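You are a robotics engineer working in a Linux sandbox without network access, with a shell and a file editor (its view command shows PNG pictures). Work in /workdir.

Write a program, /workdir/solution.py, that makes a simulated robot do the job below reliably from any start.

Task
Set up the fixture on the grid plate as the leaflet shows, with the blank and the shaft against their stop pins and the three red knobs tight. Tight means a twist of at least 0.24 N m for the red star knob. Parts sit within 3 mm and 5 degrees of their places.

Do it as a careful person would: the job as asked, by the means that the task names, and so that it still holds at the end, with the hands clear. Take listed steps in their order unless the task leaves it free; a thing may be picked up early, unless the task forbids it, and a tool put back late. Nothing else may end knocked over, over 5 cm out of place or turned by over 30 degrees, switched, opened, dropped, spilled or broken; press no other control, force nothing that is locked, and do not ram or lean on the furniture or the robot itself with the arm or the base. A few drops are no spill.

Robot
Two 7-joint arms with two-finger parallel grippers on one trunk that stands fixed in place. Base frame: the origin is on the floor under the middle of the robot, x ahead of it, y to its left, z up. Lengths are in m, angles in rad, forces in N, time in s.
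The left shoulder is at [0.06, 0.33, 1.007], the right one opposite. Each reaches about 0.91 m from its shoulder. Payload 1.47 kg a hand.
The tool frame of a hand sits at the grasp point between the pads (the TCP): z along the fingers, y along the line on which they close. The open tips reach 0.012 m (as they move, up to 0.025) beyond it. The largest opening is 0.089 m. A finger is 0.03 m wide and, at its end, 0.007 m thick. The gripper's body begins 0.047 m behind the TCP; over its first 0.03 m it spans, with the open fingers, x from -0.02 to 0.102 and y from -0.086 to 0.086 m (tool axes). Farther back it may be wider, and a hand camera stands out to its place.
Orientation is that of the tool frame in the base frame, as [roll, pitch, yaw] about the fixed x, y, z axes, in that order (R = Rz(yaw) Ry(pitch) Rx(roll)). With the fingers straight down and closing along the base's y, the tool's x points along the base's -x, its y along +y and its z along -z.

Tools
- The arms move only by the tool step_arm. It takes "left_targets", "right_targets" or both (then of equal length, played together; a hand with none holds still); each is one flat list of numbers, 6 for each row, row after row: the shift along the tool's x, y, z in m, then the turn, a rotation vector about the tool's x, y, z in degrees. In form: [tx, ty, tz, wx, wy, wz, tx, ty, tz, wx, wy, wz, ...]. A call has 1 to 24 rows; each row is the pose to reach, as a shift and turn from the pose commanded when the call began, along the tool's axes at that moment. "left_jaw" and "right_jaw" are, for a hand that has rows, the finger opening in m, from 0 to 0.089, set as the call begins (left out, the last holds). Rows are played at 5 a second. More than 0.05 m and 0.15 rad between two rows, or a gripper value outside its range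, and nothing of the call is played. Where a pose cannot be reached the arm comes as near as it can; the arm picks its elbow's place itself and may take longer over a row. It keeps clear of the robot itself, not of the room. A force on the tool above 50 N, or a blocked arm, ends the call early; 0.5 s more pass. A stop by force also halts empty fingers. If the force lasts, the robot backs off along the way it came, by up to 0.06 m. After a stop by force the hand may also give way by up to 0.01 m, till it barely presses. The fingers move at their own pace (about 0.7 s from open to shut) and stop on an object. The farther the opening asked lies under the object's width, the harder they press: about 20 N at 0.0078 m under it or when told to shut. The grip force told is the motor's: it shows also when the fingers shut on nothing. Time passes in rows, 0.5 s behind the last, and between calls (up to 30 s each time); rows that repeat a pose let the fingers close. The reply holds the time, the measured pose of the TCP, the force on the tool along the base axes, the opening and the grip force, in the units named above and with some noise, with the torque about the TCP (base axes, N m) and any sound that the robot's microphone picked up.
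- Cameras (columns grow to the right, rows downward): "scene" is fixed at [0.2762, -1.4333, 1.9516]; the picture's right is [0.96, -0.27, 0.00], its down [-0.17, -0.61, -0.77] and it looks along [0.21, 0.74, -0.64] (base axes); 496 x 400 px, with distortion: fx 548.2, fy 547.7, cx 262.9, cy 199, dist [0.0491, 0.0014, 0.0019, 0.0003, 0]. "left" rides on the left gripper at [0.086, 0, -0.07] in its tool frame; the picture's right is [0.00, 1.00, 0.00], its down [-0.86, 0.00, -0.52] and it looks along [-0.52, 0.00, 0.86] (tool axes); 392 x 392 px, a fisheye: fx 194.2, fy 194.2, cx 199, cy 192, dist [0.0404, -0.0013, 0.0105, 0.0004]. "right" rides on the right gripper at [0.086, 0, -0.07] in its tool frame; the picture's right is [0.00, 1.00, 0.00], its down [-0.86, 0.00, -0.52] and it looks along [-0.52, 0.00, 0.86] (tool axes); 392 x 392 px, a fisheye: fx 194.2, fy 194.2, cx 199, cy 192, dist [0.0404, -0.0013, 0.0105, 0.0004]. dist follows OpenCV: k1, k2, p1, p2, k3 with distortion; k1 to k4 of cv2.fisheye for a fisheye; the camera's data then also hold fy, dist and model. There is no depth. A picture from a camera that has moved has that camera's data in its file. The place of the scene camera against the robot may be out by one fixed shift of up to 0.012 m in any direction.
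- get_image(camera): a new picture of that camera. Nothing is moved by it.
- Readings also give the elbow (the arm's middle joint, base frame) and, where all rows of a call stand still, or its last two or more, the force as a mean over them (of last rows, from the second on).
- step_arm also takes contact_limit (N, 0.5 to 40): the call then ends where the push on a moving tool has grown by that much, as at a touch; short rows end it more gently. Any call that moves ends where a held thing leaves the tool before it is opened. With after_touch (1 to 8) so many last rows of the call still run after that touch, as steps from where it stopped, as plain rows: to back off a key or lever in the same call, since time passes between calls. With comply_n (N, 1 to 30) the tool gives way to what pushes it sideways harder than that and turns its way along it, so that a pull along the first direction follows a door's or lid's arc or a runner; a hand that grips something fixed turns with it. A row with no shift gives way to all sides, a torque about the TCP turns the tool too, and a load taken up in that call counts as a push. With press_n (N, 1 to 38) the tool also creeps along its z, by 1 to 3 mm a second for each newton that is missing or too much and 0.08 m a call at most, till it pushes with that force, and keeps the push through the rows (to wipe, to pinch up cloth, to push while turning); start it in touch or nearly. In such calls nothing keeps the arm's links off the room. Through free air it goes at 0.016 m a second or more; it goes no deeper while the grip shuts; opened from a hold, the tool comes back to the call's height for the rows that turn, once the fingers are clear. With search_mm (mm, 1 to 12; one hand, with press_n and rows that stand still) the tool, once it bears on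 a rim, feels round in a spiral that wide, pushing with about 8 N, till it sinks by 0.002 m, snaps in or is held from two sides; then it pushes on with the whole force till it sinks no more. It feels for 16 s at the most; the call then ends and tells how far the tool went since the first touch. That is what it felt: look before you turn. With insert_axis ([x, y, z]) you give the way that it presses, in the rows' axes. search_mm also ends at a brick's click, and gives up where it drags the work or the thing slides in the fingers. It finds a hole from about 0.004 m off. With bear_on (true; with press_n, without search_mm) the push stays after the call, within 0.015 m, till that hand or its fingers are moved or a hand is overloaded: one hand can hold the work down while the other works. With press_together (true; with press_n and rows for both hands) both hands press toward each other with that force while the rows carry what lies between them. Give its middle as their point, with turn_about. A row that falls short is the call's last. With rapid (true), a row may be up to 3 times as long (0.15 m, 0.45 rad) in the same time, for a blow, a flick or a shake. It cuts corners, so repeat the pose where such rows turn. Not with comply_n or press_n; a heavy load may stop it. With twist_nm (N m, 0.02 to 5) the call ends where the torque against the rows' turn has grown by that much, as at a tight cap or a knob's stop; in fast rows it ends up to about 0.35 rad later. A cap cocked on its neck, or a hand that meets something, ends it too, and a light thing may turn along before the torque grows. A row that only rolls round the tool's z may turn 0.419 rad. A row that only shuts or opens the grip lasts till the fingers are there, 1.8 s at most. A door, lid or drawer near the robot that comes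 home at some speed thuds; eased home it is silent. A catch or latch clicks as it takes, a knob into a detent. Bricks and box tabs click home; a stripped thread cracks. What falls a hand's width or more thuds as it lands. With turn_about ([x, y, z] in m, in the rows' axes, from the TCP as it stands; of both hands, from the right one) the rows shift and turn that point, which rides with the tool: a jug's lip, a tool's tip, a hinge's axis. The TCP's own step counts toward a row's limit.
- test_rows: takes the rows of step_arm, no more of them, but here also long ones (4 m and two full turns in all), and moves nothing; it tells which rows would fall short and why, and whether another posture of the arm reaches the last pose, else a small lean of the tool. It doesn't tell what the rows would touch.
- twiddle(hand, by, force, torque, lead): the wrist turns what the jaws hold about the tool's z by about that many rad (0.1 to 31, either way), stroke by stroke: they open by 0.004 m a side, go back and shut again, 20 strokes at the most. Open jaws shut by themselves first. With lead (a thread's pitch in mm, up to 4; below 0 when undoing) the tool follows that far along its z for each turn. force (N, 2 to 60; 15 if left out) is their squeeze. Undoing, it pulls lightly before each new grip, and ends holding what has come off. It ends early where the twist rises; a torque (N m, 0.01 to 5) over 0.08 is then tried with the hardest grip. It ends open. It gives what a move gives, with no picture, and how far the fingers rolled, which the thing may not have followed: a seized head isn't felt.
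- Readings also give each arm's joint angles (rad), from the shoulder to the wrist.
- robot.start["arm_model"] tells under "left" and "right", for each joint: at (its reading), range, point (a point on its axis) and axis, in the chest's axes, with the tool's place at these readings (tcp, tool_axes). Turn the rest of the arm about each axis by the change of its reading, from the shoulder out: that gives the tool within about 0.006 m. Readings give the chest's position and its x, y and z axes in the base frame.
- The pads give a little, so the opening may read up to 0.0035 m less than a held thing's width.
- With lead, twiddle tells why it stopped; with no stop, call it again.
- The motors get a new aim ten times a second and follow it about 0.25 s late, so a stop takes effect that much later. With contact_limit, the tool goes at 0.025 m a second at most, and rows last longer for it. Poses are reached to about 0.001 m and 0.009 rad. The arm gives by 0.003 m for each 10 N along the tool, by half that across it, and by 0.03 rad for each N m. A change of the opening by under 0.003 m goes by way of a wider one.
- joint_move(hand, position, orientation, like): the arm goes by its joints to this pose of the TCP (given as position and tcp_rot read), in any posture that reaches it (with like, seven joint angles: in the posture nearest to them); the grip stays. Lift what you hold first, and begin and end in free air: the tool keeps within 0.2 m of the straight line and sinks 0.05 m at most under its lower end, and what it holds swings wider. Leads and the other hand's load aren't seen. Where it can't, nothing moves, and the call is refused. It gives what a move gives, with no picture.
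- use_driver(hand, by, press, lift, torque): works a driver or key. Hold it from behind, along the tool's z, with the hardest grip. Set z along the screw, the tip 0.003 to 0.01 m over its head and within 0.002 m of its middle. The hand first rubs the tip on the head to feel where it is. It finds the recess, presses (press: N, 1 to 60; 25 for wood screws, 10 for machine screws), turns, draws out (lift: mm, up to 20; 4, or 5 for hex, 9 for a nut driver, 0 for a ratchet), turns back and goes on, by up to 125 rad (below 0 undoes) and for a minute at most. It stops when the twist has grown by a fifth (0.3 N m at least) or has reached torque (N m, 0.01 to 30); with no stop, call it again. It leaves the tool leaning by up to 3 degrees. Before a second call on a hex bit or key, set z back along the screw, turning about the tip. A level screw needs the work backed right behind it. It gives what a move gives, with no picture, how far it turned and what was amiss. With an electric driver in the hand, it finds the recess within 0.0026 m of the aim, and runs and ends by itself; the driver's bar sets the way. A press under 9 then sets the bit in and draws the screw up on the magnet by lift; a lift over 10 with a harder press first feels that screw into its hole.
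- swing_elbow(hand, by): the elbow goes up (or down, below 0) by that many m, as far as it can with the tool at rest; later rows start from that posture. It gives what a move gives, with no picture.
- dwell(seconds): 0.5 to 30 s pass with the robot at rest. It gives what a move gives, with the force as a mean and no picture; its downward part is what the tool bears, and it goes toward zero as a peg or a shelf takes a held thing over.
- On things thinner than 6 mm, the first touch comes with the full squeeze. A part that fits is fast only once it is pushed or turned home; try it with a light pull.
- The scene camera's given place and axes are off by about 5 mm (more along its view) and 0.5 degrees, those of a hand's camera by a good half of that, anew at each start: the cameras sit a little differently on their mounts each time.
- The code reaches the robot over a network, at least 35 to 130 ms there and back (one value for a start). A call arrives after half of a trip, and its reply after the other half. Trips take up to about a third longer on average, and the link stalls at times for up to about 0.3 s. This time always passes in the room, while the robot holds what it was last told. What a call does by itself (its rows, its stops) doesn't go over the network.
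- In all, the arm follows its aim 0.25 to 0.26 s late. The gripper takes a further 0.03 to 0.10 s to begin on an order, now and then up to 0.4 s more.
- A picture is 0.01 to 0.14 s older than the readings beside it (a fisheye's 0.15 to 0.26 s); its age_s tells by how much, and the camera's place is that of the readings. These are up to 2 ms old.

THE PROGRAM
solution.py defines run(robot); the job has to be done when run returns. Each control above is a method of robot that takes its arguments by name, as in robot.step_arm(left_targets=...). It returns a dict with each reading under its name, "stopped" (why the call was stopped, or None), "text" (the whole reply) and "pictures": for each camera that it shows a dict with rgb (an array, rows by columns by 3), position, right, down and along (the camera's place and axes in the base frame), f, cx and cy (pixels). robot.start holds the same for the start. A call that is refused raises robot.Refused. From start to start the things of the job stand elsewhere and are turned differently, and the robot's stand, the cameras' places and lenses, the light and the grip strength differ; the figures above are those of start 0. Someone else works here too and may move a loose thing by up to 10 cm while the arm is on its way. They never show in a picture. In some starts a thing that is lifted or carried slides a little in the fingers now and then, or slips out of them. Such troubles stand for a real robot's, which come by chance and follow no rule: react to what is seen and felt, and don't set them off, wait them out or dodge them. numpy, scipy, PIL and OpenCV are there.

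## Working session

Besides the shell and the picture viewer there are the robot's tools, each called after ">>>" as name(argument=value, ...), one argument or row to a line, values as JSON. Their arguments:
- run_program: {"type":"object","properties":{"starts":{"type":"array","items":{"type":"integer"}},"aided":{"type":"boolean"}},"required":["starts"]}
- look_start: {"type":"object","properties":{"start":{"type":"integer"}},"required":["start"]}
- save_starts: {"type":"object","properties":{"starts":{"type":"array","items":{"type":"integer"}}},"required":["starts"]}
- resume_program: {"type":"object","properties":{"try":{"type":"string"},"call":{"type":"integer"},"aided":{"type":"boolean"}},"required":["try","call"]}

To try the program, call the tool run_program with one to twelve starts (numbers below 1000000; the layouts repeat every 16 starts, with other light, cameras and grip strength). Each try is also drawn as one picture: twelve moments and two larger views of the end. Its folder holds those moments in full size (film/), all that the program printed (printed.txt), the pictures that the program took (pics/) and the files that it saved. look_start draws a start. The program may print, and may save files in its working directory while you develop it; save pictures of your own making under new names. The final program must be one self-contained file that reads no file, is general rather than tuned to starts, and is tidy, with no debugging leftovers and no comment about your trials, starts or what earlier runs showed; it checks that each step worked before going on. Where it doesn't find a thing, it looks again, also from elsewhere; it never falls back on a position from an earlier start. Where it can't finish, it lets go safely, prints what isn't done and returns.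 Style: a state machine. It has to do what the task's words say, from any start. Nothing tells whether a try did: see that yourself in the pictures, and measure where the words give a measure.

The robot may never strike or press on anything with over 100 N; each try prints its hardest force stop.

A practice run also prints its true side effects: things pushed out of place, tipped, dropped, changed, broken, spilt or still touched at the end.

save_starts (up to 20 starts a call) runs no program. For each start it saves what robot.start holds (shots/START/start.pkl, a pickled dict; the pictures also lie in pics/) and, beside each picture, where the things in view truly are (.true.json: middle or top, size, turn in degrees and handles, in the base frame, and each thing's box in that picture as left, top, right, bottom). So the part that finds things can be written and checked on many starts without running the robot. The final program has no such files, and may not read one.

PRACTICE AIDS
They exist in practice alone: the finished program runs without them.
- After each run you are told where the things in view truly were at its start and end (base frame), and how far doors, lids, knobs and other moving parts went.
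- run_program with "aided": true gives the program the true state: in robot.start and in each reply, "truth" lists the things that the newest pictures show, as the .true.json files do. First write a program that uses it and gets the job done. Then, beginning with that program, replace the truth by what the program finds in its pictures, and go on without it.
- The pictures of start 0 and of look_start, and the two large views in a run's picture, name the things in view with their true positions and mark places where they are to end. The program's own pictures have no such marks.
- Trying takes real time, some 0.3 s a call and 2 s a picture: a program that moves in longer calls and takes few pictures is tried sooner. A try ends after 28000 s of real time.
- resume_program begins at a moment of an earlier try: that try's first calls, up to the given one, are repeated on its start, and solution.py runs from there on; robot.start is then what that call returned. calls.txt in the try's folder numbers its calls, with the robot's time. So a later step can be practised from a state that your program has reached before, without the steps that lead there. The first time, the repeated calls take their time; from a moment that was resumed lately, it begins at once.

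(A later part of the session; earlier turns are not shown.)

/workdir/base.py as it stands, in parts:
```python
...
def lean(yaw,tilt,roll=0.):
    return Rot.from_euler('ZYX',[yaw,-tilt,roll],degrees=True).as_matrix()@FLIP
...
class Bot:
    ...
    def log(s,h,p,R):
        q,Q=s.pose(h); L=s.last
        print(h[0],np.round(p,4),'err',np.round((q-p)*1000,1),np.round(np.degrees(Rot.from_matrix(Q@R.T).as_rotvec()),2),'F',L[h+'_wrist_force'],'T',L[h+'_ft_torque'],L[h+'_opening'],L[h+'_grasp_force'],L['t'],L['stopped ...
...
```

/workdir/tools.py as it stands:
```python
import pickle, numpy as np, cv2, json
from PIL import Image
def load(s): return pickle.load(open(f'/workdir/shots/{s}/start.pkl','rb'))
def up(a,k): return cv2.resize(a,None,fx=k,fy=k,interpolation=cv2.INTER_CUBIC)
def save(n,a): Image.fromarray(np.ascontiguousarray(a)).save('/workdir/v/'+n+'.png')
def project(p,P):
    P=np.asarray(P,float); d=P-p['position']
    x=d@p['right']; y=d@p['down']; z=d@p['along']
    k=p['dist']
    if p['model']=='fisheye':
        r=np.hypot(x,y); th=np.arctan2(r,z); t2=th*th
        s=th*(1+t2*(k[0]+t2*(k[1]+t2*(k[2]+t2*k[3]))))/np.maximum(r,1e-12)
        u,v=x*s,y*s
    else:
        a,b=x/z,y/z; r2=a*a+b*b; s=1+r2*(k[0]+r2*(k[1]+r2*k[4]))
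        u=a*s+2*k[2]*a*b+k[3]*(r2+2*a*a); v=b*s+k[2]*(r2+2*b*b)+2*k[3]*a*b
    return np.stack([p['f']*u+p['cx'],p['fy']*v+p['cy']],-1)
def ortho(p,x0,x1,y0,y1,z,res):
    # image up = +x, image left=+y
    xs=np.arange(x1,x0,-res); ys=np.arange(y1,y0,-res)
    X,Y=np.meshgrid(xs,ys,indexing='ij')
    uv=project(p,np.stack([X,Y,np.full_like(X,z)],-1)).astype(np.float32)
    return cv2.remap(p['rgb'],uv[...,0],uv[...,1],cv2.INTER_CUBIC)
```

View /workdir/v/a.png

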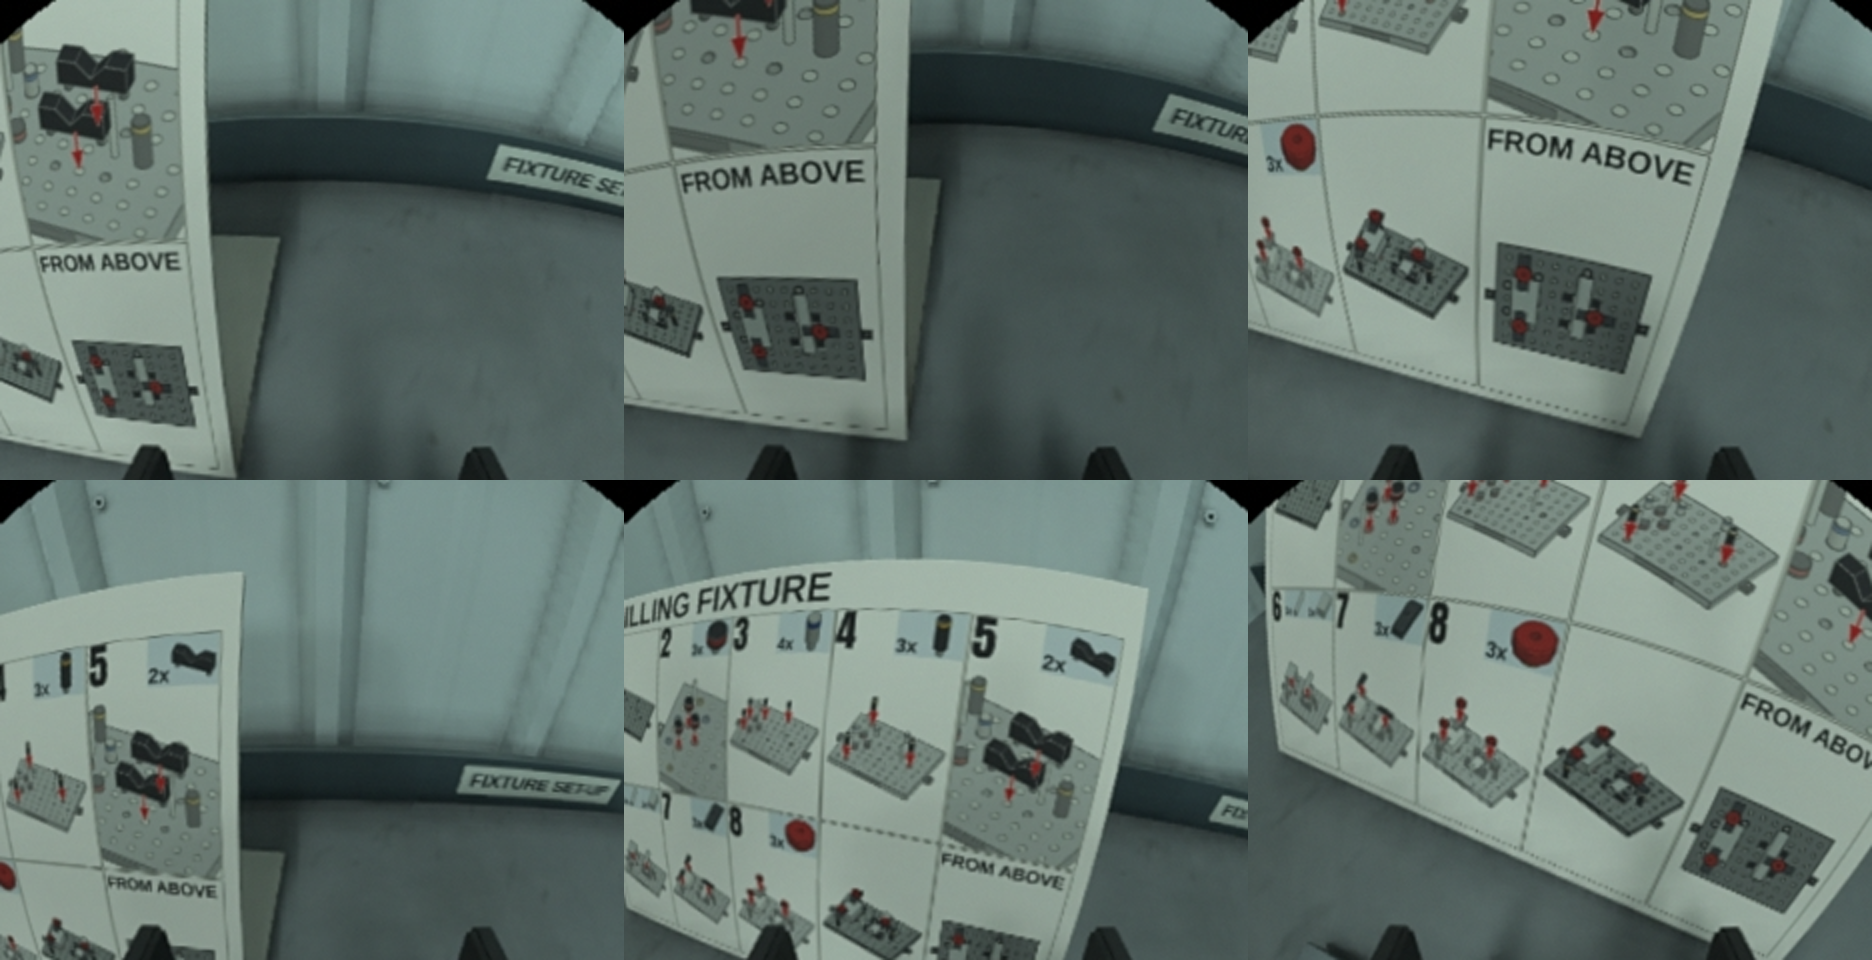

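```bash
cd /workdir; python3 -c "
from tools import *
P=pickle.load(open('runs/005_start4/pics.pkl','rb'))
def g(a): return (255*(a/255.)**0.6).astype(np.uint8)
save('a',np.hstack([g(up(P[10]['rgb'][110:195,155:250],9)),g(up(P[13]['rgb'][100:185,180:275],9))]))
save('b',np.vstack([np.hstack([g(up(P[i]['rgb'][60:320,30:360],1.9)) for i in r]) for r in ((14,16,18),(19,20,21),(24,26,27))]))
"
```

```text
(no output)
```

View /workdir/v/a.png

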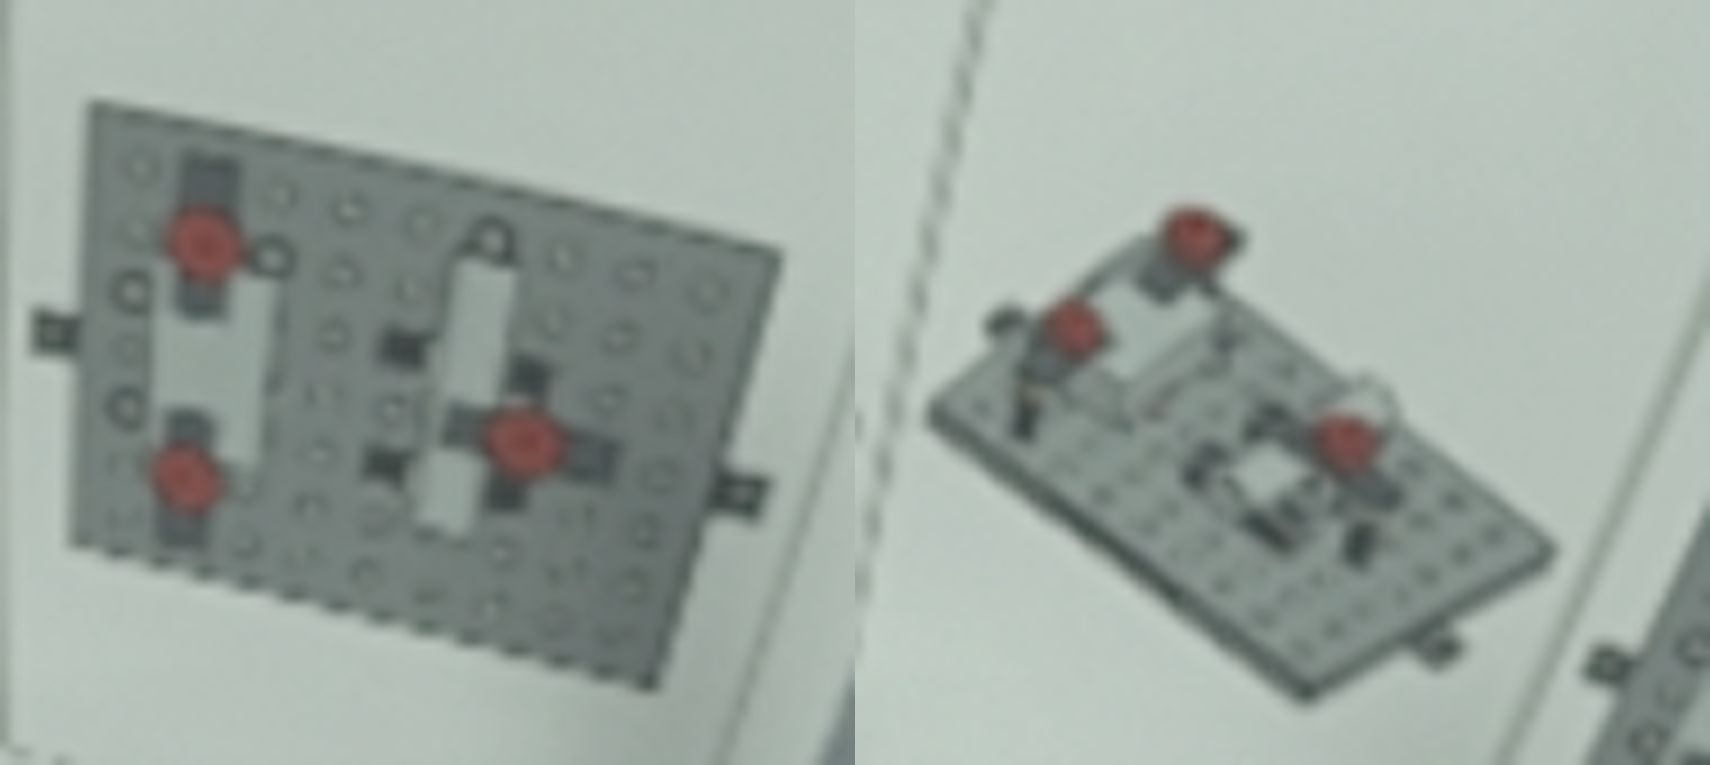

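View /workdir/v/b.png

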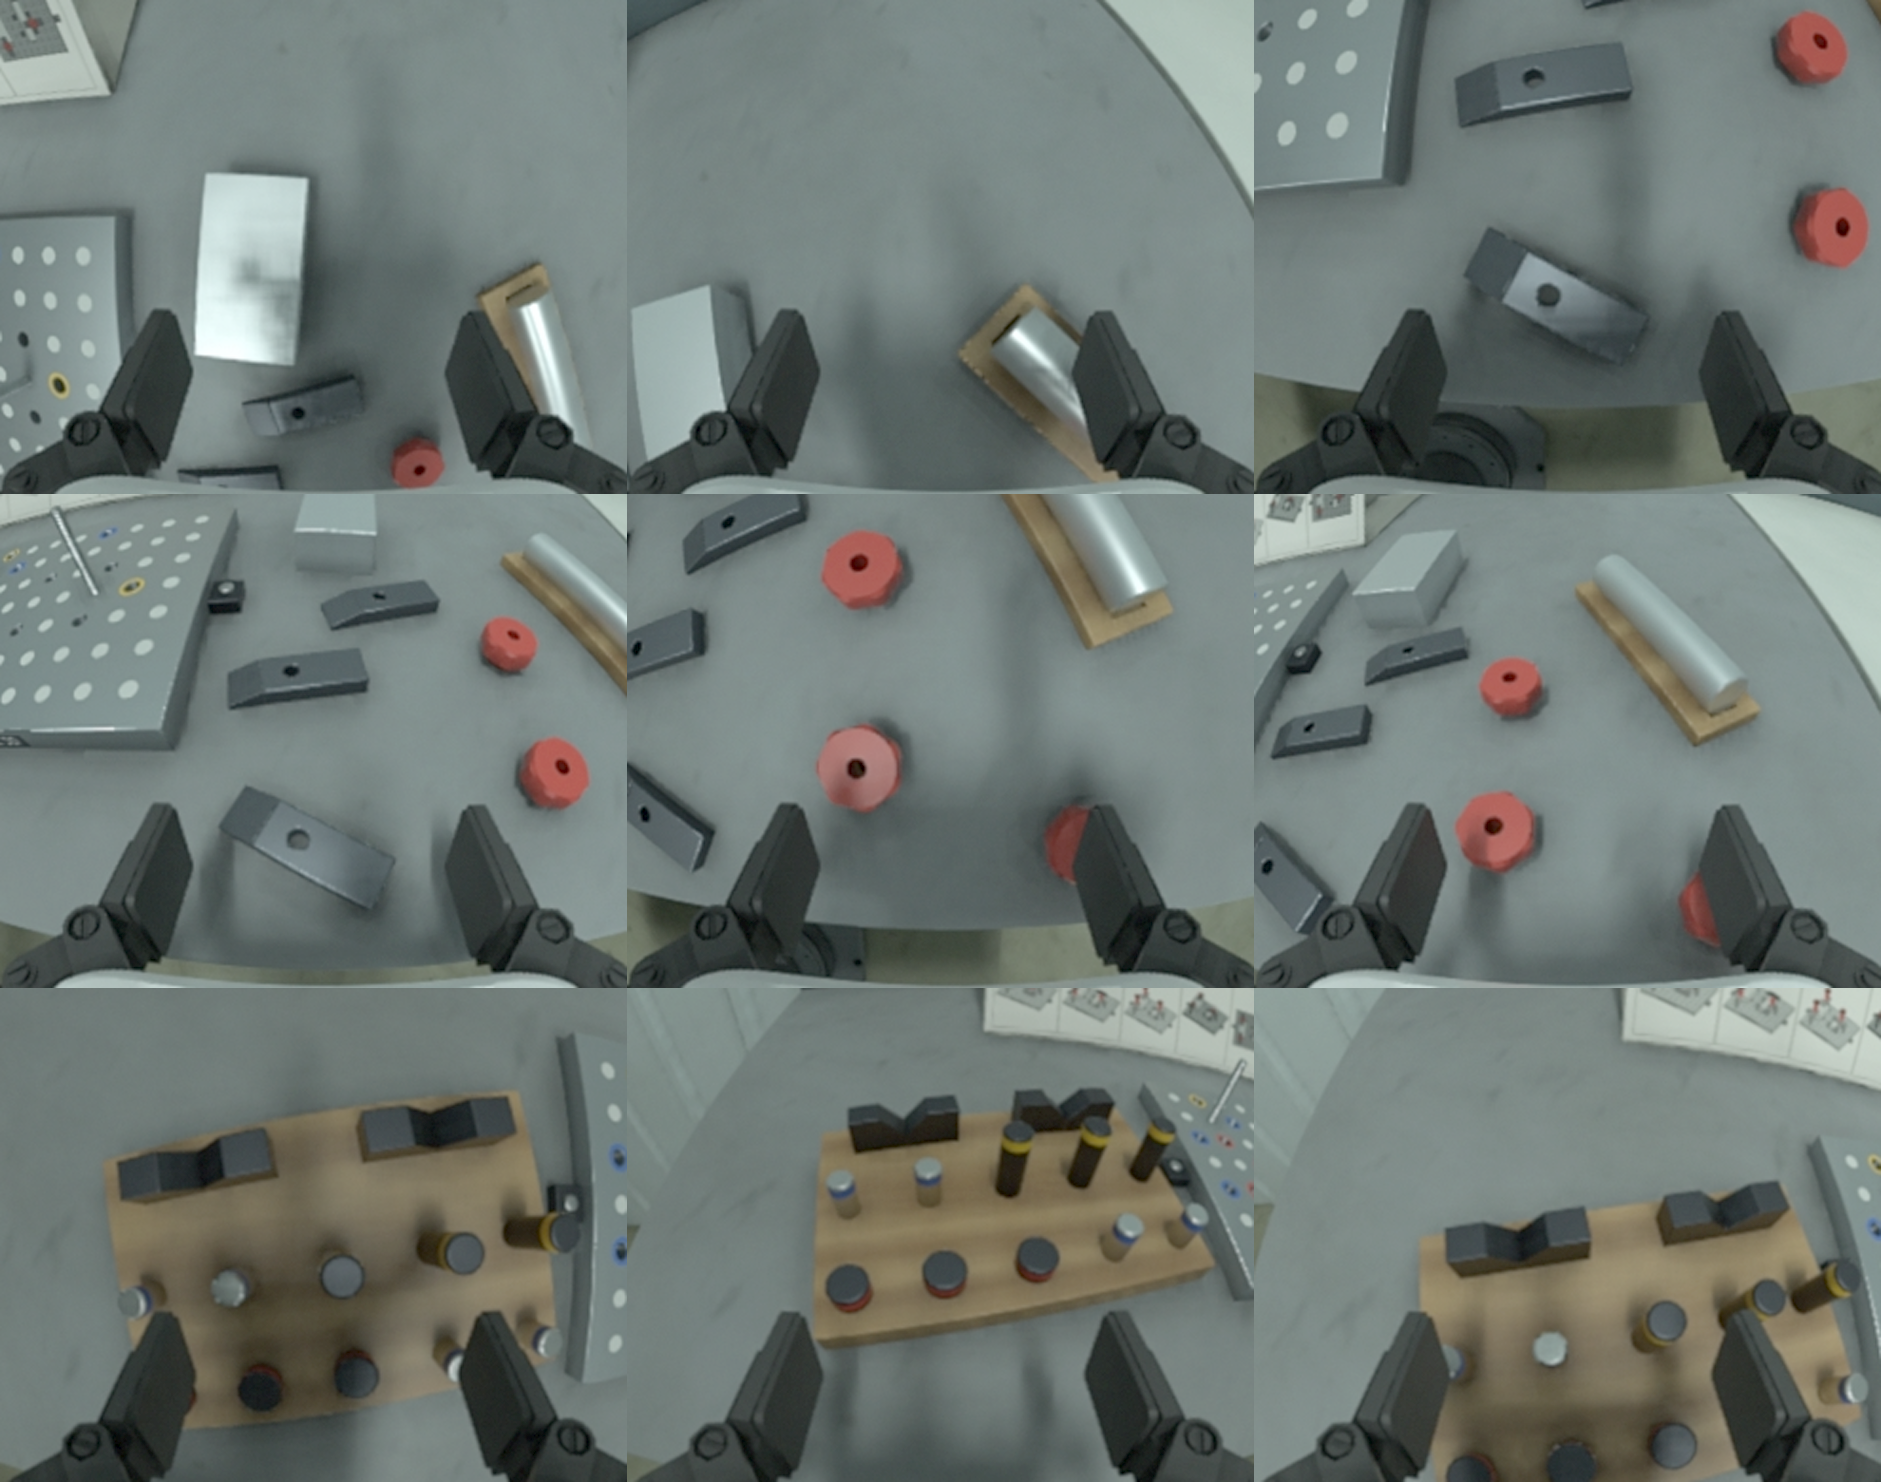

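```bash
cd /workdir; mkdir -p src
cat > src/a_head.py <<'EOF'
import cv2
import numpy as np
from scipy.optimize import least_squares
from scipy.spatial.transform import Rotation

UP = np.array([0.0, 0.0, 1.0])
FLIP = np.diag([1.0, -1.0, -1.0])

# The leaflet's plan. Holes are (row, column) from the plate's middle: rows count away from
# the robot, columns to its left.
PITCH = 0.030
PAD_HOLES = [(1, 3), (0, 2), (-1, 3)]
PIN_HOLES = [(3, -1), (2, 2), (1, 4), (-1, 4)]
POST_HOLES = [(3, 3), (0, -3), (-3, 3)]
VEE_HOLES = [(1, 0), (1, -2), (-1, 0), (-1, -2)]
STUDS = [(2, 3), (0, -2), (-2, 3)]
RINGS = {'red': PAD_HOLES, 'blue': PIN_HOLES, 'yellow': POST_HOLES}
PLUGS = [(i, j) for i in range(-3, 4) for j in range(-4, 5)
         if (i, j) not in PAD_HOLES + PIN_HOLES + POST_HOLES + VEE_HOLES + STUDS]


def unit(v):
    v = np.asarray(v, float)
    return v / np.maximum(np.linalg.norm(v, axis=-1, keepdims=True), 1e-12)


def turn(rotvec):
    return Rotation.from_rotvec(rotvec).as_matrix()


def yawed(degrees):
    return turn(np.radians(degrees) * UP)


def wrap(degrees, period=360.0):
    return (degrees + period / 2) % period - period / 2


class Pose:
    """A rigid frame: origin p and axes R (as columns)."""

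    def __init__(self, p=(0, 0, 0), R=None):
        self.p = np.array(p, float)
        self.R = np.eye(3) if R is None else np.array(R, float)

    def __mul__(self, other):
        return Pose(self.p + self.R @ other.p, self.R @ other.R)

    def __call__(self, points):
        return np.asarray(points, float) @ self.R.T + self.p

    def inv(self):
        return Pose(-self.R.T @ self.p, self.R.T)

    def shifted(self, by):
        return Pose(self.p + by, self.R)

    def turned(self, rotvec, about=None):
        R = turn(rotvec)
        about = self.p if about is None else about
        return Pose(about + R @ (self.p - about), R @ self.R)

    @property
    def yaw(self):
        return np.degrees(np.arctan2(self.R[1, 0], self.R[0, 0]))

    @property
    def tilt(self):
        return np.degrees(np.arccos(np.clip(self.R[2, 2], -1, 1)))


def flat(x, y, z, yaw=0.0):
    return Pose((x, y, z), yawed(yaw))


def hole(ij, z=0.0):
    return np.array([ij[0] * PITCH, ij[1] * PITCH, z])
EOF
cat > dev.py <<'EOF'
import pickle,sys,numpy as np,cv2,json
from tools import up,save,load
def src(*names):
    g={}
    for n in names: exec(compile(open(f'/workdir/src/{n}.py').read(),n,'exec'),g)
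    return g
def gam(a,g=0.7): return (255*(np.clip(a,0,255)/255.)**g).astype(np.uint8)
EOF
python3 -c "
from dev import *
from tools import *
from scipy.spatial.transform import Rotation as Rot
P=pickle.load(open('runs/005_start4/pics.pkl','rb'))
for i in (0,1,4):
    p=P[i];h=p['cam'];s=p['state'];R=Rot.from_euler('xyz',s[h+'_tcp_rot']).as_matrix();t=np.array(s[h+'_position'])
    print(R.T@(p['position']-t),R.T@p['right'],R.T@p['along'],p['f'],p['cx'],p['cy'],p['dist'])
for s in range(16):
    d=load(s); print([(c,p['f'],p['cx'],p['cy'],p['rgb'].shape) for c,p in d['pictures'].items()])
p=P[0];h='right';s=p['state'];R=Rot.from_euler('xyz',s[h+'_tcp_rot']).as_matrix();t=np.array(s[h+'_position'])
im=up(gam(p['rgb'],0.5),4).copy()
for sg in (-1,1):
  for y in (0.0445,0.0515):
    q=np.array([[x,sg*y,z] for x,z in ((-.015,.012),(.015,.012),(.015,-.025),(-.015,-.025))])
    uv=project(p,q@R.T+t)*4+1.5
    cv2.polylines(im,[uv.astype(np.int32)],True,(255,255,0) if y<.05 else (255,0,0))
save('a',im[800:1400])
"
```

```text
[ 8.56054598e-02  6.86682093e-05 -6.97930551e-02] [-3.12430427e-04  9.99999776e-01 -9.64674155e-04] [-5.14811790e-01  7.12311487e-04  8.57216077e-01] 194.2 199.0 192.0 [ 0.0404 -0.0013  0.0105  0.0004]
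[ 0.08628257  0.00010396 -0.07012137] [-1.33079682e-04  9.99949413e-01  1.74148652e-03] [-0.51420729 -0.0015811   0.85773017] 194.2 199.0 192.0 [ 0.0404 -0.0013  0.0105  0.0004]
[ 0.08675895 -0.00048036 -0.06963328] [-1.16390007e-03  1.00005088e+00 -7.33477540e-04] [-5.15112629e-01 -3.62026249e-05  8.57061222e-01] 194.2 199.0 192.0 [ 0.0404 -0.0013  0.0105  0.0004]
[('scene', 548.2, 262.9, 199.0, (400, 496, 3)), ('right', 194.2, 199.0, 192.0, (392, 392, 3)), ('left', 194.2, 199.0, 192.0, (392, 392, 3))]
[('scene', 377.0, 262.9, 199.0, (400, 496, 3)), ('right', 194.2, 199.0, 192.0, (392, 392, 3)), ('left', 194.2, 199.0, 192.0, (392, 392, 3))]
[('scene', 421.2, 262.9, 199.0, (400, 496, 3)), ('right', 194.2, 199.0, 192.0, (392, 392, 3)), ('left', 194.2, 199.0, 192.0, (392, 392, 3))]
[('scene', 412.7, 262.9, 199.0, (400, 496, 3)), ('right', 194.2, 199.0, 192.0, (392, 392, 3)), ('left', 194.2, 199.0, 192.0, (392, 392, 3))]
[('scene', 548.2, 262.9, 199.0, (400, 496, 3)), ('right', 194.2, 199.0, 192.0, (392, 392, 3)), ('left', 194.2, 199.0, 192.0, (392, 392, 3))]
[('scene', 530.2, 262.9, 199.0, (400, 496, 3)), ('right', 194.2, 199.0, 192.0, (392, 392, 3)), ('left', 194.2, 199.0, 192.0, (392, 392, 3))]
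[('scene', 387.8, 262.9, 199.0, (400, 496, 3)), ('right', 194.2, 199.0, 192.0, (392, 392, 3)), ('left', 194.2, 199.0, 192.0, (392, 392, 3))]
[('scene', 503.9, 262.9, 199.0, (400, 496, 3)), ('right', 194.2, 199.0, 192.0, (392, 392, 3)), ('left', 194.2, 199.0, 192.0, (392, 392, 3))]
[('scene', 521.9, 262.9, 199.0, (400, 496, 3)), ('right', 194.2, 199.0, 192.0, (392, 392, 3)), ('left', 194.2, 199.0, 192.0, (392, 392, 3))]
[('scene', 460.5, 262.9, 199.0, (400, 496, 3)), ('right', 194.2, 199.0, 192.0, (392, 392, 3)), ('left', 194.2, 199.0, 192.0, (392, 392, 3))]
[('scene', 548.2, 262.9, 199.0, (400, 496, 3)), ('right', 194.2, 199.0, 192.0, (392, 392, 3)), ('left', 194.2, 199.0, 192.0, (392, 392, 3))]
[('scene', 519.7, 262.9, 199.0, (400, 496, 3)), ('right', 194.2, 199.0, 192.0, (392, 392, 3)), ('left', 194.2, 199.0, 192.0, (392, 392, 3))]
[('scene', 548.2, 262.9, 199.0, (400, 496, 3)), ('right', 194.2, 199.0, 192.0, (392, 392, 3)), ('left', 194.2, 199.0, 192.0, (392, 392, 3))]
[('scene', 543.6, 262.9, 199.0, (400, 496, 3)), ('right', 194.2, 199.0, 192.0, (392, 392, 3)), ('left', 194.2, 199.0, 192.0, (392, 392, 3))]
[('scene', 410.8, 262.9, 199.0, (400, 496, 3)), ('right', 194.2, 199.0, 192.0, (392, 392, 3)), ('left', 194.2, 199.0, 192.0, (392, 392, 3))]
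[('scene', 548.2, 262.9, 199.0, (400, 496, 3)), ('right', 194.2, 199.0, 192.0, (392, 392, 3)), ('left', 194.2, 199.0, 192.0, (392, 392, 3))]
```

View /workdir/v/a.png

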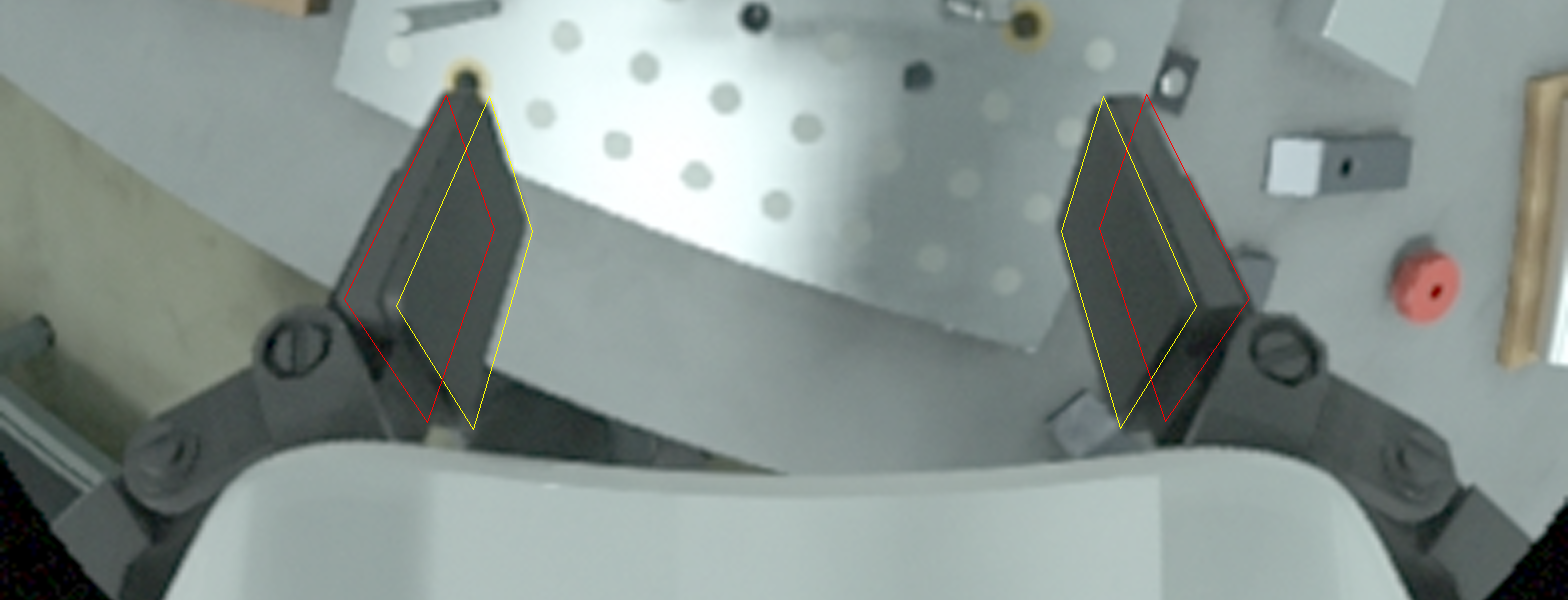

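```bash
cd /workdir; cat > src/b_view.py <<'EOF'


# ---------------------------------------------------------------- pictures

def tip_depth(opening):
    """How far the fingertips stand beyond the TCP: they swing on links as they close."""
    sine = (0.03547 - (0.089 - opening) / 2) / 0.055
    return 0.055 * np.sqrt(1 - sine ** 2) - 0.030


def box_corners(low, high):
    return np.array([[x, y, z] for x in (low[0], high[0]) for y in (low[1], high[1])
                     for z in (low[2], high[2])])


def sample(image, uv):
    """Bilinear samples of an image at pixel positions of any shape."""
    shape = uv.shape[:-1]
    uv = uv.reshape(-1, 2).astype(np.float32)
    count = len(uv)
    uv = np.pad(uv, ((0, -count % 512 or 512 * (count == 0)), (0, 0))).reshape(-1, 512, 2)
    out = cv2.remap(image, uv[..., 0], uv[..., 1], cv2.INTER_LINEAR, borderMode=cv2.BORDER_REPLICATE)
    return out.reshape(-1, *image.shape[2:])[:count].reshape(*shape, *image.shape[2:])


def camera_pose(picture):
    axes = np.column_stack([picture['right'], picture['down'], picture['along']])
    return Pose(picture['position'], Rotation.from_matrix(axes).as_matrix())


class View:
    """A picture with its lens and place. For a hand camera it knows what the gripper hides."""

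    def __init__(self, picture, tool=None, mount=None, opening=0.089):
        self.focal = np.array([picture['f'], picture.get('fy', picture['f'])])
        self.centre = np.array([picture['cx'], picture['cy']])
        self.dist = np.array(picture['dist'], float)
        self.fisheye = picture['model'] == 'fisheye'
        self.tool, self.opening = tool, opening
        self.camera = camera_pose(picture) if tool is None else tool * mount
        rgb = picture['rgb'].astype(np.float32)
        self.clear = self._clear_mask(rgb.shape[:2])
        self.rgb = self._balanced(rgb)
        self.soft = cv2.GaussianBlur(np.sqrt(self.rgb + 0.05), (0, 0), 0.6)

    def _clear_mask(self, shape):
        mask = np.zeros(shape, np.uint8)
        mask[2:-2, 2:-2] = 1
        if self.tool is None:
            return mask
        v, u = np.indices(shape)
        mask[np.hypot(u - self.centre[0], v - self.centre[1]) > 1.10 * self.focal[0]] = 0
        mask[int(self.centre[1] + 0.60 * self.focal[1]):] = 0
        half, tip = self.opening / 2, tip_depth(self.opening)
        for side in (-1, 1):
            for low, high in (((-0.016, half - 0.0005, tip - 0.040), (0.016, half + 0.010, tip + 0.001)),
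                              ((-0.018, half, -0.060), (0.018, half + 0.024, tip - 0.036)),
                              ((-0.018, half, -0.060), (0.018, 0.090, tip - 0.050))):
                corners = box_corners(low, high) * [1, side, 1]
                hull = cv2.convexHull(np.round(self.project(self.tool(corners))).astype(np.int32))
                cv2.fillConvexPoly(mask, hull, 0)
        return cv2.erode(mask, np.ones((3, 3), np.uint8))

    def _balanced(self, rgb):
        """The picture scaled so that its commonest colour, the grey of the bench, is (1, 1, 1)."""
        pixels = rgb[self.clear > 0][::3] + 2.0
        tint = np.log(pixels[:, [0, 2]] / pixels[:, [1]])
        counts, a, b = np.histogram2d(*tint.T, bins=60, range=[(-0.7, 0.5), (-0.5, 0.7)])
        i, j = np.unravel_index(cv2.GaussianBlur(counts, (0, 0), 1.5).argmax(), counts.shape)
        grey = np.linalg.norm(tint - [a[i] + 0.01, b[j] + 0.01], axis=1) < 0.08
        return ((rgb + 2.0) / np.median(pixels[grey], axis=0)).astype(np.float32)

    def project(self, points, camera=None):
        camera = camera or self.camera
        x, y, z = np.moveaxis((np.asarray(points) - camera.p) @ camera.R, -1, 0)
        k = self.dist
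        if self.fisheye:
            r = np.maximum(np.hypot(x, y), 1e-9)
            theta = np.arctan2(r, z)
            t2 = np.minimum(theta, 1.6) ** 2
            scale = theta * (1 + t2 * (k[0] + t2 * (k[1] + t2 * (k[2] + t2 * k[3])))) / r
        else:
            z = np.maximum(z, 1e-3)
            r2 = (x * x + y * y) / (z * z)
            scale = (1 + r2 * (k[0] + r2 * k[1])) / z
        return np.stack([x * scale, y * scale], -1) * self.focal + self.centre

    def sees(self, uv):
        pixel = np.clip(np.round(uv).astype(int), 0, np.array(self.clear.shape[::-1]) - 1)
        return self.clear[pixel[..., 1], pixel[..., 0]] > 0

    def from_above(self, x, y, z):
        """The picture laid onto the level z over the grid x, y; and where that is in view."""
        grid = np.stack([*np.meshgrid(x, y, indexing='ij'), np.full((len(x), len(y)), z)], -1)
        uv = self.project(grid)
        return sample(self.rgb, uv), self.sees(uv)


def colourfulness(rgb, colour):
    """How strongly balanced pixels show a colour: 0 for grey, about 1 for the pure paint."""
    r, g, b = np.moveaxis(np.log(rgb + 0.12), -1, 0)
    strength = {'red': (r - np.maximum(g, b)) - np.maximum(g - b - 0.1, 0),
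                'blue': b - np.maximum(r, g),
                'yellow': np.minimum(r, g) - b - np.maximum(r - g - 0.15, 0),
                'wood': np.minimum(r - g, g - b + 0.05) * 2.5}[colour]
    return np.clip(strength / 0.45, 0, 1)


def circle(centre, radius, count):
    """Points and tangents of a level circle."""
    angle = (np.arange(count) + 0.5) * 2 * np.pi / count
    radial = np.column_stack([np.cos(angle), np.sin(angle), 0 * angle])
    return np.asarray(centre) + radius * radial, np.cross(UP, radial)


def find_edges(view, points, tangents, reach):
    """For points on a model's outline: the picture's edge within `reach` pixels across it.

    Returns the edge's pixel, the direction across it, and a weight (0 where there is none).
    """
    uv = view.project(points)
    along = unit(view.project(points + 2e-4 * tangents) - uv)
    across = along[:, ::-1] * [1, -1]
    steps = np.arange(-reach - 1.0, reach + 1.01, 0.5)
    spots = uv[:, None] + steps[:, None] * across[:, None]
    profile = sum(sample(view.soft, spots + s * along[:, None]) for s in (-0.8, 0, 0.8)) / 3
    slope = np.sqrt(np.mean((profile[:, 2:] - profile[:, :-2]) ** 2, -1))
    steps = steps[1:-1]
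    peak = (slope[:, 1:-1] >= slope[:, :-2]) & (slope[:, 1:-1] > slope[:, 2:])
    merit = peak * np.sqrt(slope[:, 1:-1]) * np.exp(-0.5 * (steps[1:-1] / reach) ** 2)
    best, rows = merit.argmax(1) + 1, np.arange(len(uv))
    before, here, after = (slope[rows, best + k] for k in (-1, 0, 1))
    offset = steps[best] + 0.25 * np.clip((after - before) / np.maximum(2 * here - before - after, 1e-6), -1, 1)
    found = uv + offset[:, None] * across
    weight = np.clip((here - 0.012) / 0.03, 0, 1) * peak.any(1) * view.sees(uv) * view.sees(found)
    return found, across, weight
EOF
cat > src/c_plate.py <<'EOF'


# ---------------------------------------------------------------- the plate and the cameras

BENCH_GUESS = 0.74
PLATE_THICKNESS = 0.020
PLATE_HALF = np.array([0.114, 0.144])
PLUG_RADIUS, RING_RADIUS = 0.0055, 0.009


def spot_plate(view):
    """The plate's rough pose from the pattern of its coloured rings, or None."""
    cell, level = 0.002, BENCH_GUESS + PLATE_THICKNESS
    x, y = np.arange(0.35, 1.1, cell), np.arange(-0.6, 0.6, cell)
    rgb, seen = view.from_above(x, y, level)
    evidence = {}
    for colour in RINGS:
        paint = colourfulness(rgb, colour) * seen
        spots = cv2.GaussianBlur(paint, (0, 0), 2.5) - 1.5 * cv2.GaussianBlur(paint, (0, 0), 8)
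        evidence[colour] = np.clip(spots, 0, 0.12) / 0.12
    best = (0.0, None)
    for yaw in np.arange(-30, 30.1, 2.0):
        score = 0
        for colour, holes in RINGS.items():
            for ij in holes:
                dx, dy, _ = yawed(yaw) @ hole(ij) / cell
                score = score + cv2.warpAffine(evidence[colour], np.float32([[1, 0, -dy], [0, 1, -dx]]), (len(y), len(x)))
        score = cv2.GaussianBlur(score, (0, 0), 1)
        i, j = np.unravel_index(score.argmax(), score.shape)
        if score[i, j] > best[0]:
            best = (score[i, j], flat(x[i], y[j], level, yaw))
    return best[1] if best[0] > 4.0 else None


def plate_marks():
    """Outlines of the plate's rings and plugs, in its own frame."""
    rings = [circle(hole(ij), RING_RADIUS, 24) for holes in RINGS.values() for ij in holes]
    plugs = [circle(hole(ij), PLUG_RADIUS, 12) for ij in PLUGS]
    return (np.vstack(part) for part in zip(*rings, *plugs))


def calibrate(views, plate, mounts):
    """Fits the plate's pose and the hand cameras' mounts to pictures of the plate.

    views maps each hand to its pictures. Returns the plate, the mounts and the misfit in pixels.
    """
    points, tangents = plate_marks()
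    hands = list(views)

    def unpack(x):
        fitted = {h: mounts[h] * Pose(x[4 + 6 * k:7 + 6 * k], turn(x[7 + 6 * k:10 + 6 * k])) for k, h in enumerate(hands)}
        return plate.turned(x[3] * UP).shifted(x[:3]), fitted

    x = np.zeros(4 + 6 * len(hands))
    spread = np.r_[0.02, 0.02, 0.02, 0.1, np.tile([0.003] * 3 + [0.006] * 3, len(hands))]
    for reach in (6, 4, 2.5, 1.5, 1.5):
        pose, fitted = unpack(x)
        matches = []
        for hand in hands:
            for view in views[hand]:
                view.camera = view.tool * fitted[hand]
                found, across, weight = find_edges(view, pose(points), tangents @ pose.R.T, reach)
                keep = weight > 0.2
                matches.append((hand, view, points[keep], found[keep], across[keep], weight[keep]))

        def misfit(x):
            pose, fitted = unpack(x)
            return np.concatenate([w * np.sum((view.project(pose(p), view.tool * fitted[h]) - uv) * n, 1)
                                   for h, view, p, uv, n, w in matches] + [x / spread])

        result = least_squares(misfit, x, loss='cauchy', f_scale=reach / 3, x_scale=spread)
        x = result.x
    return (*unpack(x), np.median(np.abs(result.fun)))
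EOF
cat >> dev.py <<'EOF'
def setup(g,run,start):
    Pose=g['Pose']; from scipy.spatial.transform import Rotation as Rot
    P=pickle.load(open(f'/workdir/runs/{run}/pics.pkl','rb'))
    d=load(start%16); nom={}
    for h in ('left','right'):
        T=Pose(d[h+'_position'],Rot.from_euler('xyz',d[h+'_tcp_rot']).as_matrix())
        nom[h]=T.inv()*g['camera_pose'](d['pictures'][h])
    def view(i,m=nom):
        p=P[i];h=p['cam']
        return g['View'](p,g['camera_pose'](p)*nom[h].inv(),m[h],p['state'][h+'_opening'])
    return P,nom,view
EOF
cat > t1.py <<'EOF'
from dev import *
import time
from scipy.spatial.transform import Rotation as Rot
g=src('a_head','b_view','c_plate'); globals().update(g)
np.set_printoptions(precision=4,suppress=True)
for s in range(16):
    d=load(s); o=[]
    for h in ('left','right'):
        T=Pose(d[h+'_position'],Rot.from_euler('xyz',d[h+'_tcp_rot']).as_matrix()); m=T.inv()*camera_pose(d['pictures'][h])
        if s<3: print(m.p,m.R[:,2])
        v=View(d['pictures'][h],T,m); q=spot_plate(v); o.append(None if q is None else (q.p[:2],round(q.yaw)))
    q=spot_plate(View(d['pictures']['scene'])); o.append(None if q is None else (q.p[:2],round(q.yaw)))
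    print(s,o)
P,nom,view=setup(g,'005_start4',4)
V={'right':[view(i) for i in range(4)],'left':[view(i) for i in range(4,8)]}
t=time.time(); pl=spot_plate(V['right'][0]); print(pl.p,pl.yaw,time.time()-t)
for hs in (('right',),('left',),('right','left')):
    q,m,e=calibrate({h:V[h] for h in hs},pl,nom); print(q.p,q.yaw,e,time.time()-t)
    for h in hs: dm=nom[h].inv()*m[h]; print('  ',h,dm.p*1000,np.degrees(Rot.from_matrix(dm.R).as_rotvec()))
pickle.dump((q.p,q.R,{h:(m[h].p,m[h].R) for h in m}),open('cal005.pkl','wb'))
pts,tan=plate_marks()
for h in V:
    for v in V[h]:
        f,n,w=find_edges(v,q(pts),tan@q.R.T,1.5); r=np.sum((f-v.project(q(pts)))*n,1); k=w>0.3
        sol=np.linalg.lstsq(np.c_[n[k],np.arange(len(w))[k]<240,np.arange(len(w))[k]>=240],r[k],rcond=None)[0]
        print(h,k.sum(),sol,np.median(abs(r[k])))
EOF
python3 t1.py
```

```text
[ 0.086  -0.0006 -0.07  ] [-0.5173 -0.001   0.8558]
[ 0.0867 -0.0001 -0.0697] [-0.5167 -0.0012  0.8562]
0 [None, (array([ 0.722, -0.082]), 0), (array([ 0.728, -0.096]), 0)]
[ 0.0859  0.0005 -0.0697] [-0.5156 -0.0008  0.8568]
[ 0.0858 -0.0002 -0.07  ] [-0.515  -0.0005  0.8572]
1 [None, None, (array([ 0.726, -0.084]), 0)]
[ 0.0859  0.0006 -0.0696] [-0.5162 -0.0007  0.8565]
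[ 0.0856 -0.0003 -0.0695] [-0.5165  0.0009  0.8563]
2 [None, (array([ 0.726, -0.074]), 0), (array([ 0.736, -0.056]), 0)]
3 [None, (array([ 0.718, -0.082]), 0), (array([ 0.7  , -0.088]), 0)]
4 [None, None, (array([ 0.728, -0.092]), 0)]
5 [None, (array([ 0.714, -0.086]), 0), (array([ 0.714, -0.098]), 0)]
6 [None, None, (array([ 0.722, -0.094]), 0)]
7 [None, (array([ 0.722, -0.078]), 0), (array([ 0.716, -0.112]), 0)]
8 [None, (array([ 0.72 , -0.082]), 0), (array([ 0.716, -0.08 ]), 0)]
9 [None, (array([ 0.722, -0.08 ]), 0), (array([ 0.72 , -0.074]), 0)]
10 [None, (array([ 0.718, -0.084]), 0), (array([ 0.728, -0.112]), 0)]
11 [None, (array([ 0.724, -0.078]), 0), (array([ 0.718, -0.086]), 0)]
12 [None, (array([ 0.714, -0.082]), 0), (array([ 0.702, -0.072]), 0)]
13 [None, (array([ 0.716, -0.078]), 0), (array([ 0.72 , -0.086]), 0)]
14 [None, None, (array([ 0.706, -0.078]), 0)]
15 [None, None, (array([ 0.722, -0.084]), 0)]
[ 0.722 -0.08   0.76 ] -2.0 0.4409677982330322
[ 0.7202 -0.0806  0.7623] -0.20057687167861868 0.1661195750149499 0.628972053527832
   right [ 1.4073  1.1963 -2.3388] [-0.1156 -0.0714 -0.2323]
[ 0.7208 -0.0807  0.7619] -0.2096148905895941 0.18257051308095737 0.7956457138061523
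   left [-1.5101 -2.3083  3.4107] [0.0378 0.1503 0.1807]
[ 0.7205 -0.0807  0.7622] -0.27989615840389026 0.19172619966773596 1.2242655754089355
   right [ 1.6438  1.3021 -2.2451] [-0.0579 -0.1112 -0.1658]
   left [-1.3524 -2.3233  3.2712] [-0.0094  0.1275  0.2497]
right 639 [0.4449 0.0976 0.1857 0.087 ] 0.3409428298473364
right 623 [ 0.0822  0.0822 -0.1413 -0.0348] 0.17321960628033467
right 704 [-0.1146 -0.1134 -0.0851 -0.0078] 0.15419627726078236
right 561 [-0.3563 -0.0686 -0.0104  0.0122] 0.27247966825961556
left 640 [-0.5527 -0.274   0.2255  0.0343] 0.444361507892616
left 659 [ 0.2312  0.0436  0.0408 -0.0617] 0.18786494433880707
left 641 [-0.0463  0.0603  0.0697 -0.0332] 0.15500408411025132
left 605 [ 0.1197  0.051  -0.0232 -0.0554] 0.15385967493055525
```

```bash
cd /workdir; cat > t2.py <<'EOF'
from dev import *
g=src('a_head','b_view','c_plate'); globals().update(g)
np.set_printoptions(precision=4,suppress=True)
P,nom,view=setup(g,'005_start4',4)
qp,qR,m=pickle.load(open('cal005.pkl','rb')); plate=Pose(qp,qR); m={h:Pose(*m[h]) for h in m}
V={i:view(i,m) for i in range(len(P))}
def fit(model,x,views,reaches=(4,3,2,1.5)):
    x=np.array(x,float)
    for reach in reaches:
        pts,tan=model(x); M=[(v,*find_edges(v,pts,tan,reach)) for v in views]
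        def f(x):
            p=model(x)[0]; return np.concatenate([w*np.sum((v.project(p)-uv)*n,1) for v,uv,n,w in M])
        r=least_squares(f,x,loss='cauchy',f_scale=reach/3,x_scale=1e-3); x=r.x
    return x,round(np.mean(np.abs(r.fun[r.fun!=0])),2),(r.fun!=0).sum()
disc=lambda x:circle(x[:3],x[3],40)
def seg(a,b,n=20):
    a=np.array(a,float);b=np.array(b,float); t=np.linspace(0.08,0.92,n)[:,None]; return a+t*(b-a),np.tile(unit(b-a),(n,1))
def cat(l): return tuple(np.vstack(a) for a in zip(*l))
def rect(x):
    T=flat(x[0],x[1],x[2],x[3]*1000); c=T(np.array([[1,1,0],[1,-1,0],[-1,-1,0],[-1,1,0]])*[x[4]/2,x[5]/2,0])
    return cat([seg(c[i],c[(i+1)%4]) for i in range(4)])
if __name__=='__main__':
    R=[V[i] for i in range(22,28)]
    for c,z,r in (((0.619,0.263),.772,.012),((0.628,0.213),.772,.012),((0.676,0.273),.788,.008),((0.636,0.163),.788,.008),((0.685,0.223),.808,.009),((0.693,0.172),.808,.009)):
        print(c,fit(disc,[*c,z,r],R))
    print('plate',fit(rect,[.72,-.08,.762,0,.228,.288],[V[i] for i in range(8)]))
    print('blank',fit(rect,[.804,-.312,.776,-.094,.056,.1],[V[i] for i in (14,15,16,17,19,21)]))
    def show(v,x0,x1,y0,y1,z,res=0.0004,step=0.02):
        x=np.arange(x1,x0,-res);y=np.arange(y1,y0,-res); im=gam(v.from_above(x,y,z)[0]*100).copy()
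        for a in np.arange(np.ceil(x0/step)*step,x1,step): k=int((x1-a)/res); im[k,::3]=(255,255,0); cv2.putText(im,'%.2f'%a,(0,k),0,0.4,(255,255,0))
        for a in np.arange(np.ceil(y0/step)*step,y1,step): k=min(int((y1-a)/res),im.shape[1]-1); im[::3,k]=(255,255,0); cv2.putText(im,'%.2f'%a,(k,10),0,0.4,(255,255,0))
        return im
    save('a',np.vstack([np.hstack([show(V[i],0.56,0.80,0.06,0.37,0.76,0.0005) for i in (22,23,26)]),np.hstack([show(V[i],0.51,0.75,-0.55,-0.24,0.752,0.0005) for i in (17,18,20)])]))
EOF
python3 t2.py
```

```text
(0.619, 0.263) (array([0.6204, 0.2628, 0.7712, 0.0117]), np.float64(0.45), np.int64(214))
(0.628, 0.213) (array([0.6284, 0.2125, 0.7714, 0.0117]), np.float64(0.47), np.int64(227))
(0.676, 0.273) (array([0.6772, 0.2721, 0.7873, 0.0074]), np.float64(0.51), np.int64(240))
(0.636, 0.163) (array([0.6366, 0.1623, 0.7875, 0.0074]), np.float64(0.46), np.int64(161))
(0.685, 0.223) (array([0.6862, 0.2214, 0.8059, 0.0086]), np.float64(0.48), np.int64(238))
(0.693, 0.172) (array([0.6939, 0.1719, 0.8067, 0.009 ]), np.float64(0.42), np.int64(231))
plate (array([ 0.7206, -0.0806,  0.7617, -0.0003,  0.229 ,  0.2889]), np.float64(0.21), np.int64(528))
blank (array([ 0.8052, -0.3135,  0.7765, -0.094 ,  0.0555,  0.0998]), np.float64(0.4), np.int64(419))Traceback (most recent call last):
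  File "/workdir/t2.py", line 33, in <module>
    save('a',np.vstack([np.hstack([show(V[i],0.56,0.80,0.06,0.37,0.76,0.0005) for i in (22,23,26)]),np.hstack([show(V[i],0.51,0.75,-0.55,-0.24,0.752,0.0005) for i in (17,18,20)])]))
             ~~~~~~~~~^^^^^^^^^^^^^^^^^^^^^^^^^^^^^^^^^^^^^^^^^^^^^^^^^^^^^^^^^^^^^^^^^^^^^^^^^^^^^^^^^^^^^^^^^^^^^^^^^^^^^^^^^^^^^^^^^^^^^^^^^^^^^^^^^^^^^^^^^^^^^^^^^^^^^^^^^^^^^^
    return _nx.concatenate(arrs, 0, dtype=dtype, casting=casting)
           ~~~~~~~~~~~~~~~^^^^^^^^^^^^^^^^^^^^^^^^^^^^^^^^^^^^^^^
ValueError: all the input array dimensions except for the concatenation axis must match exactly, but along dimension 1, the array at index 0 has size 1860 and the array at index 1 has size 1863
```

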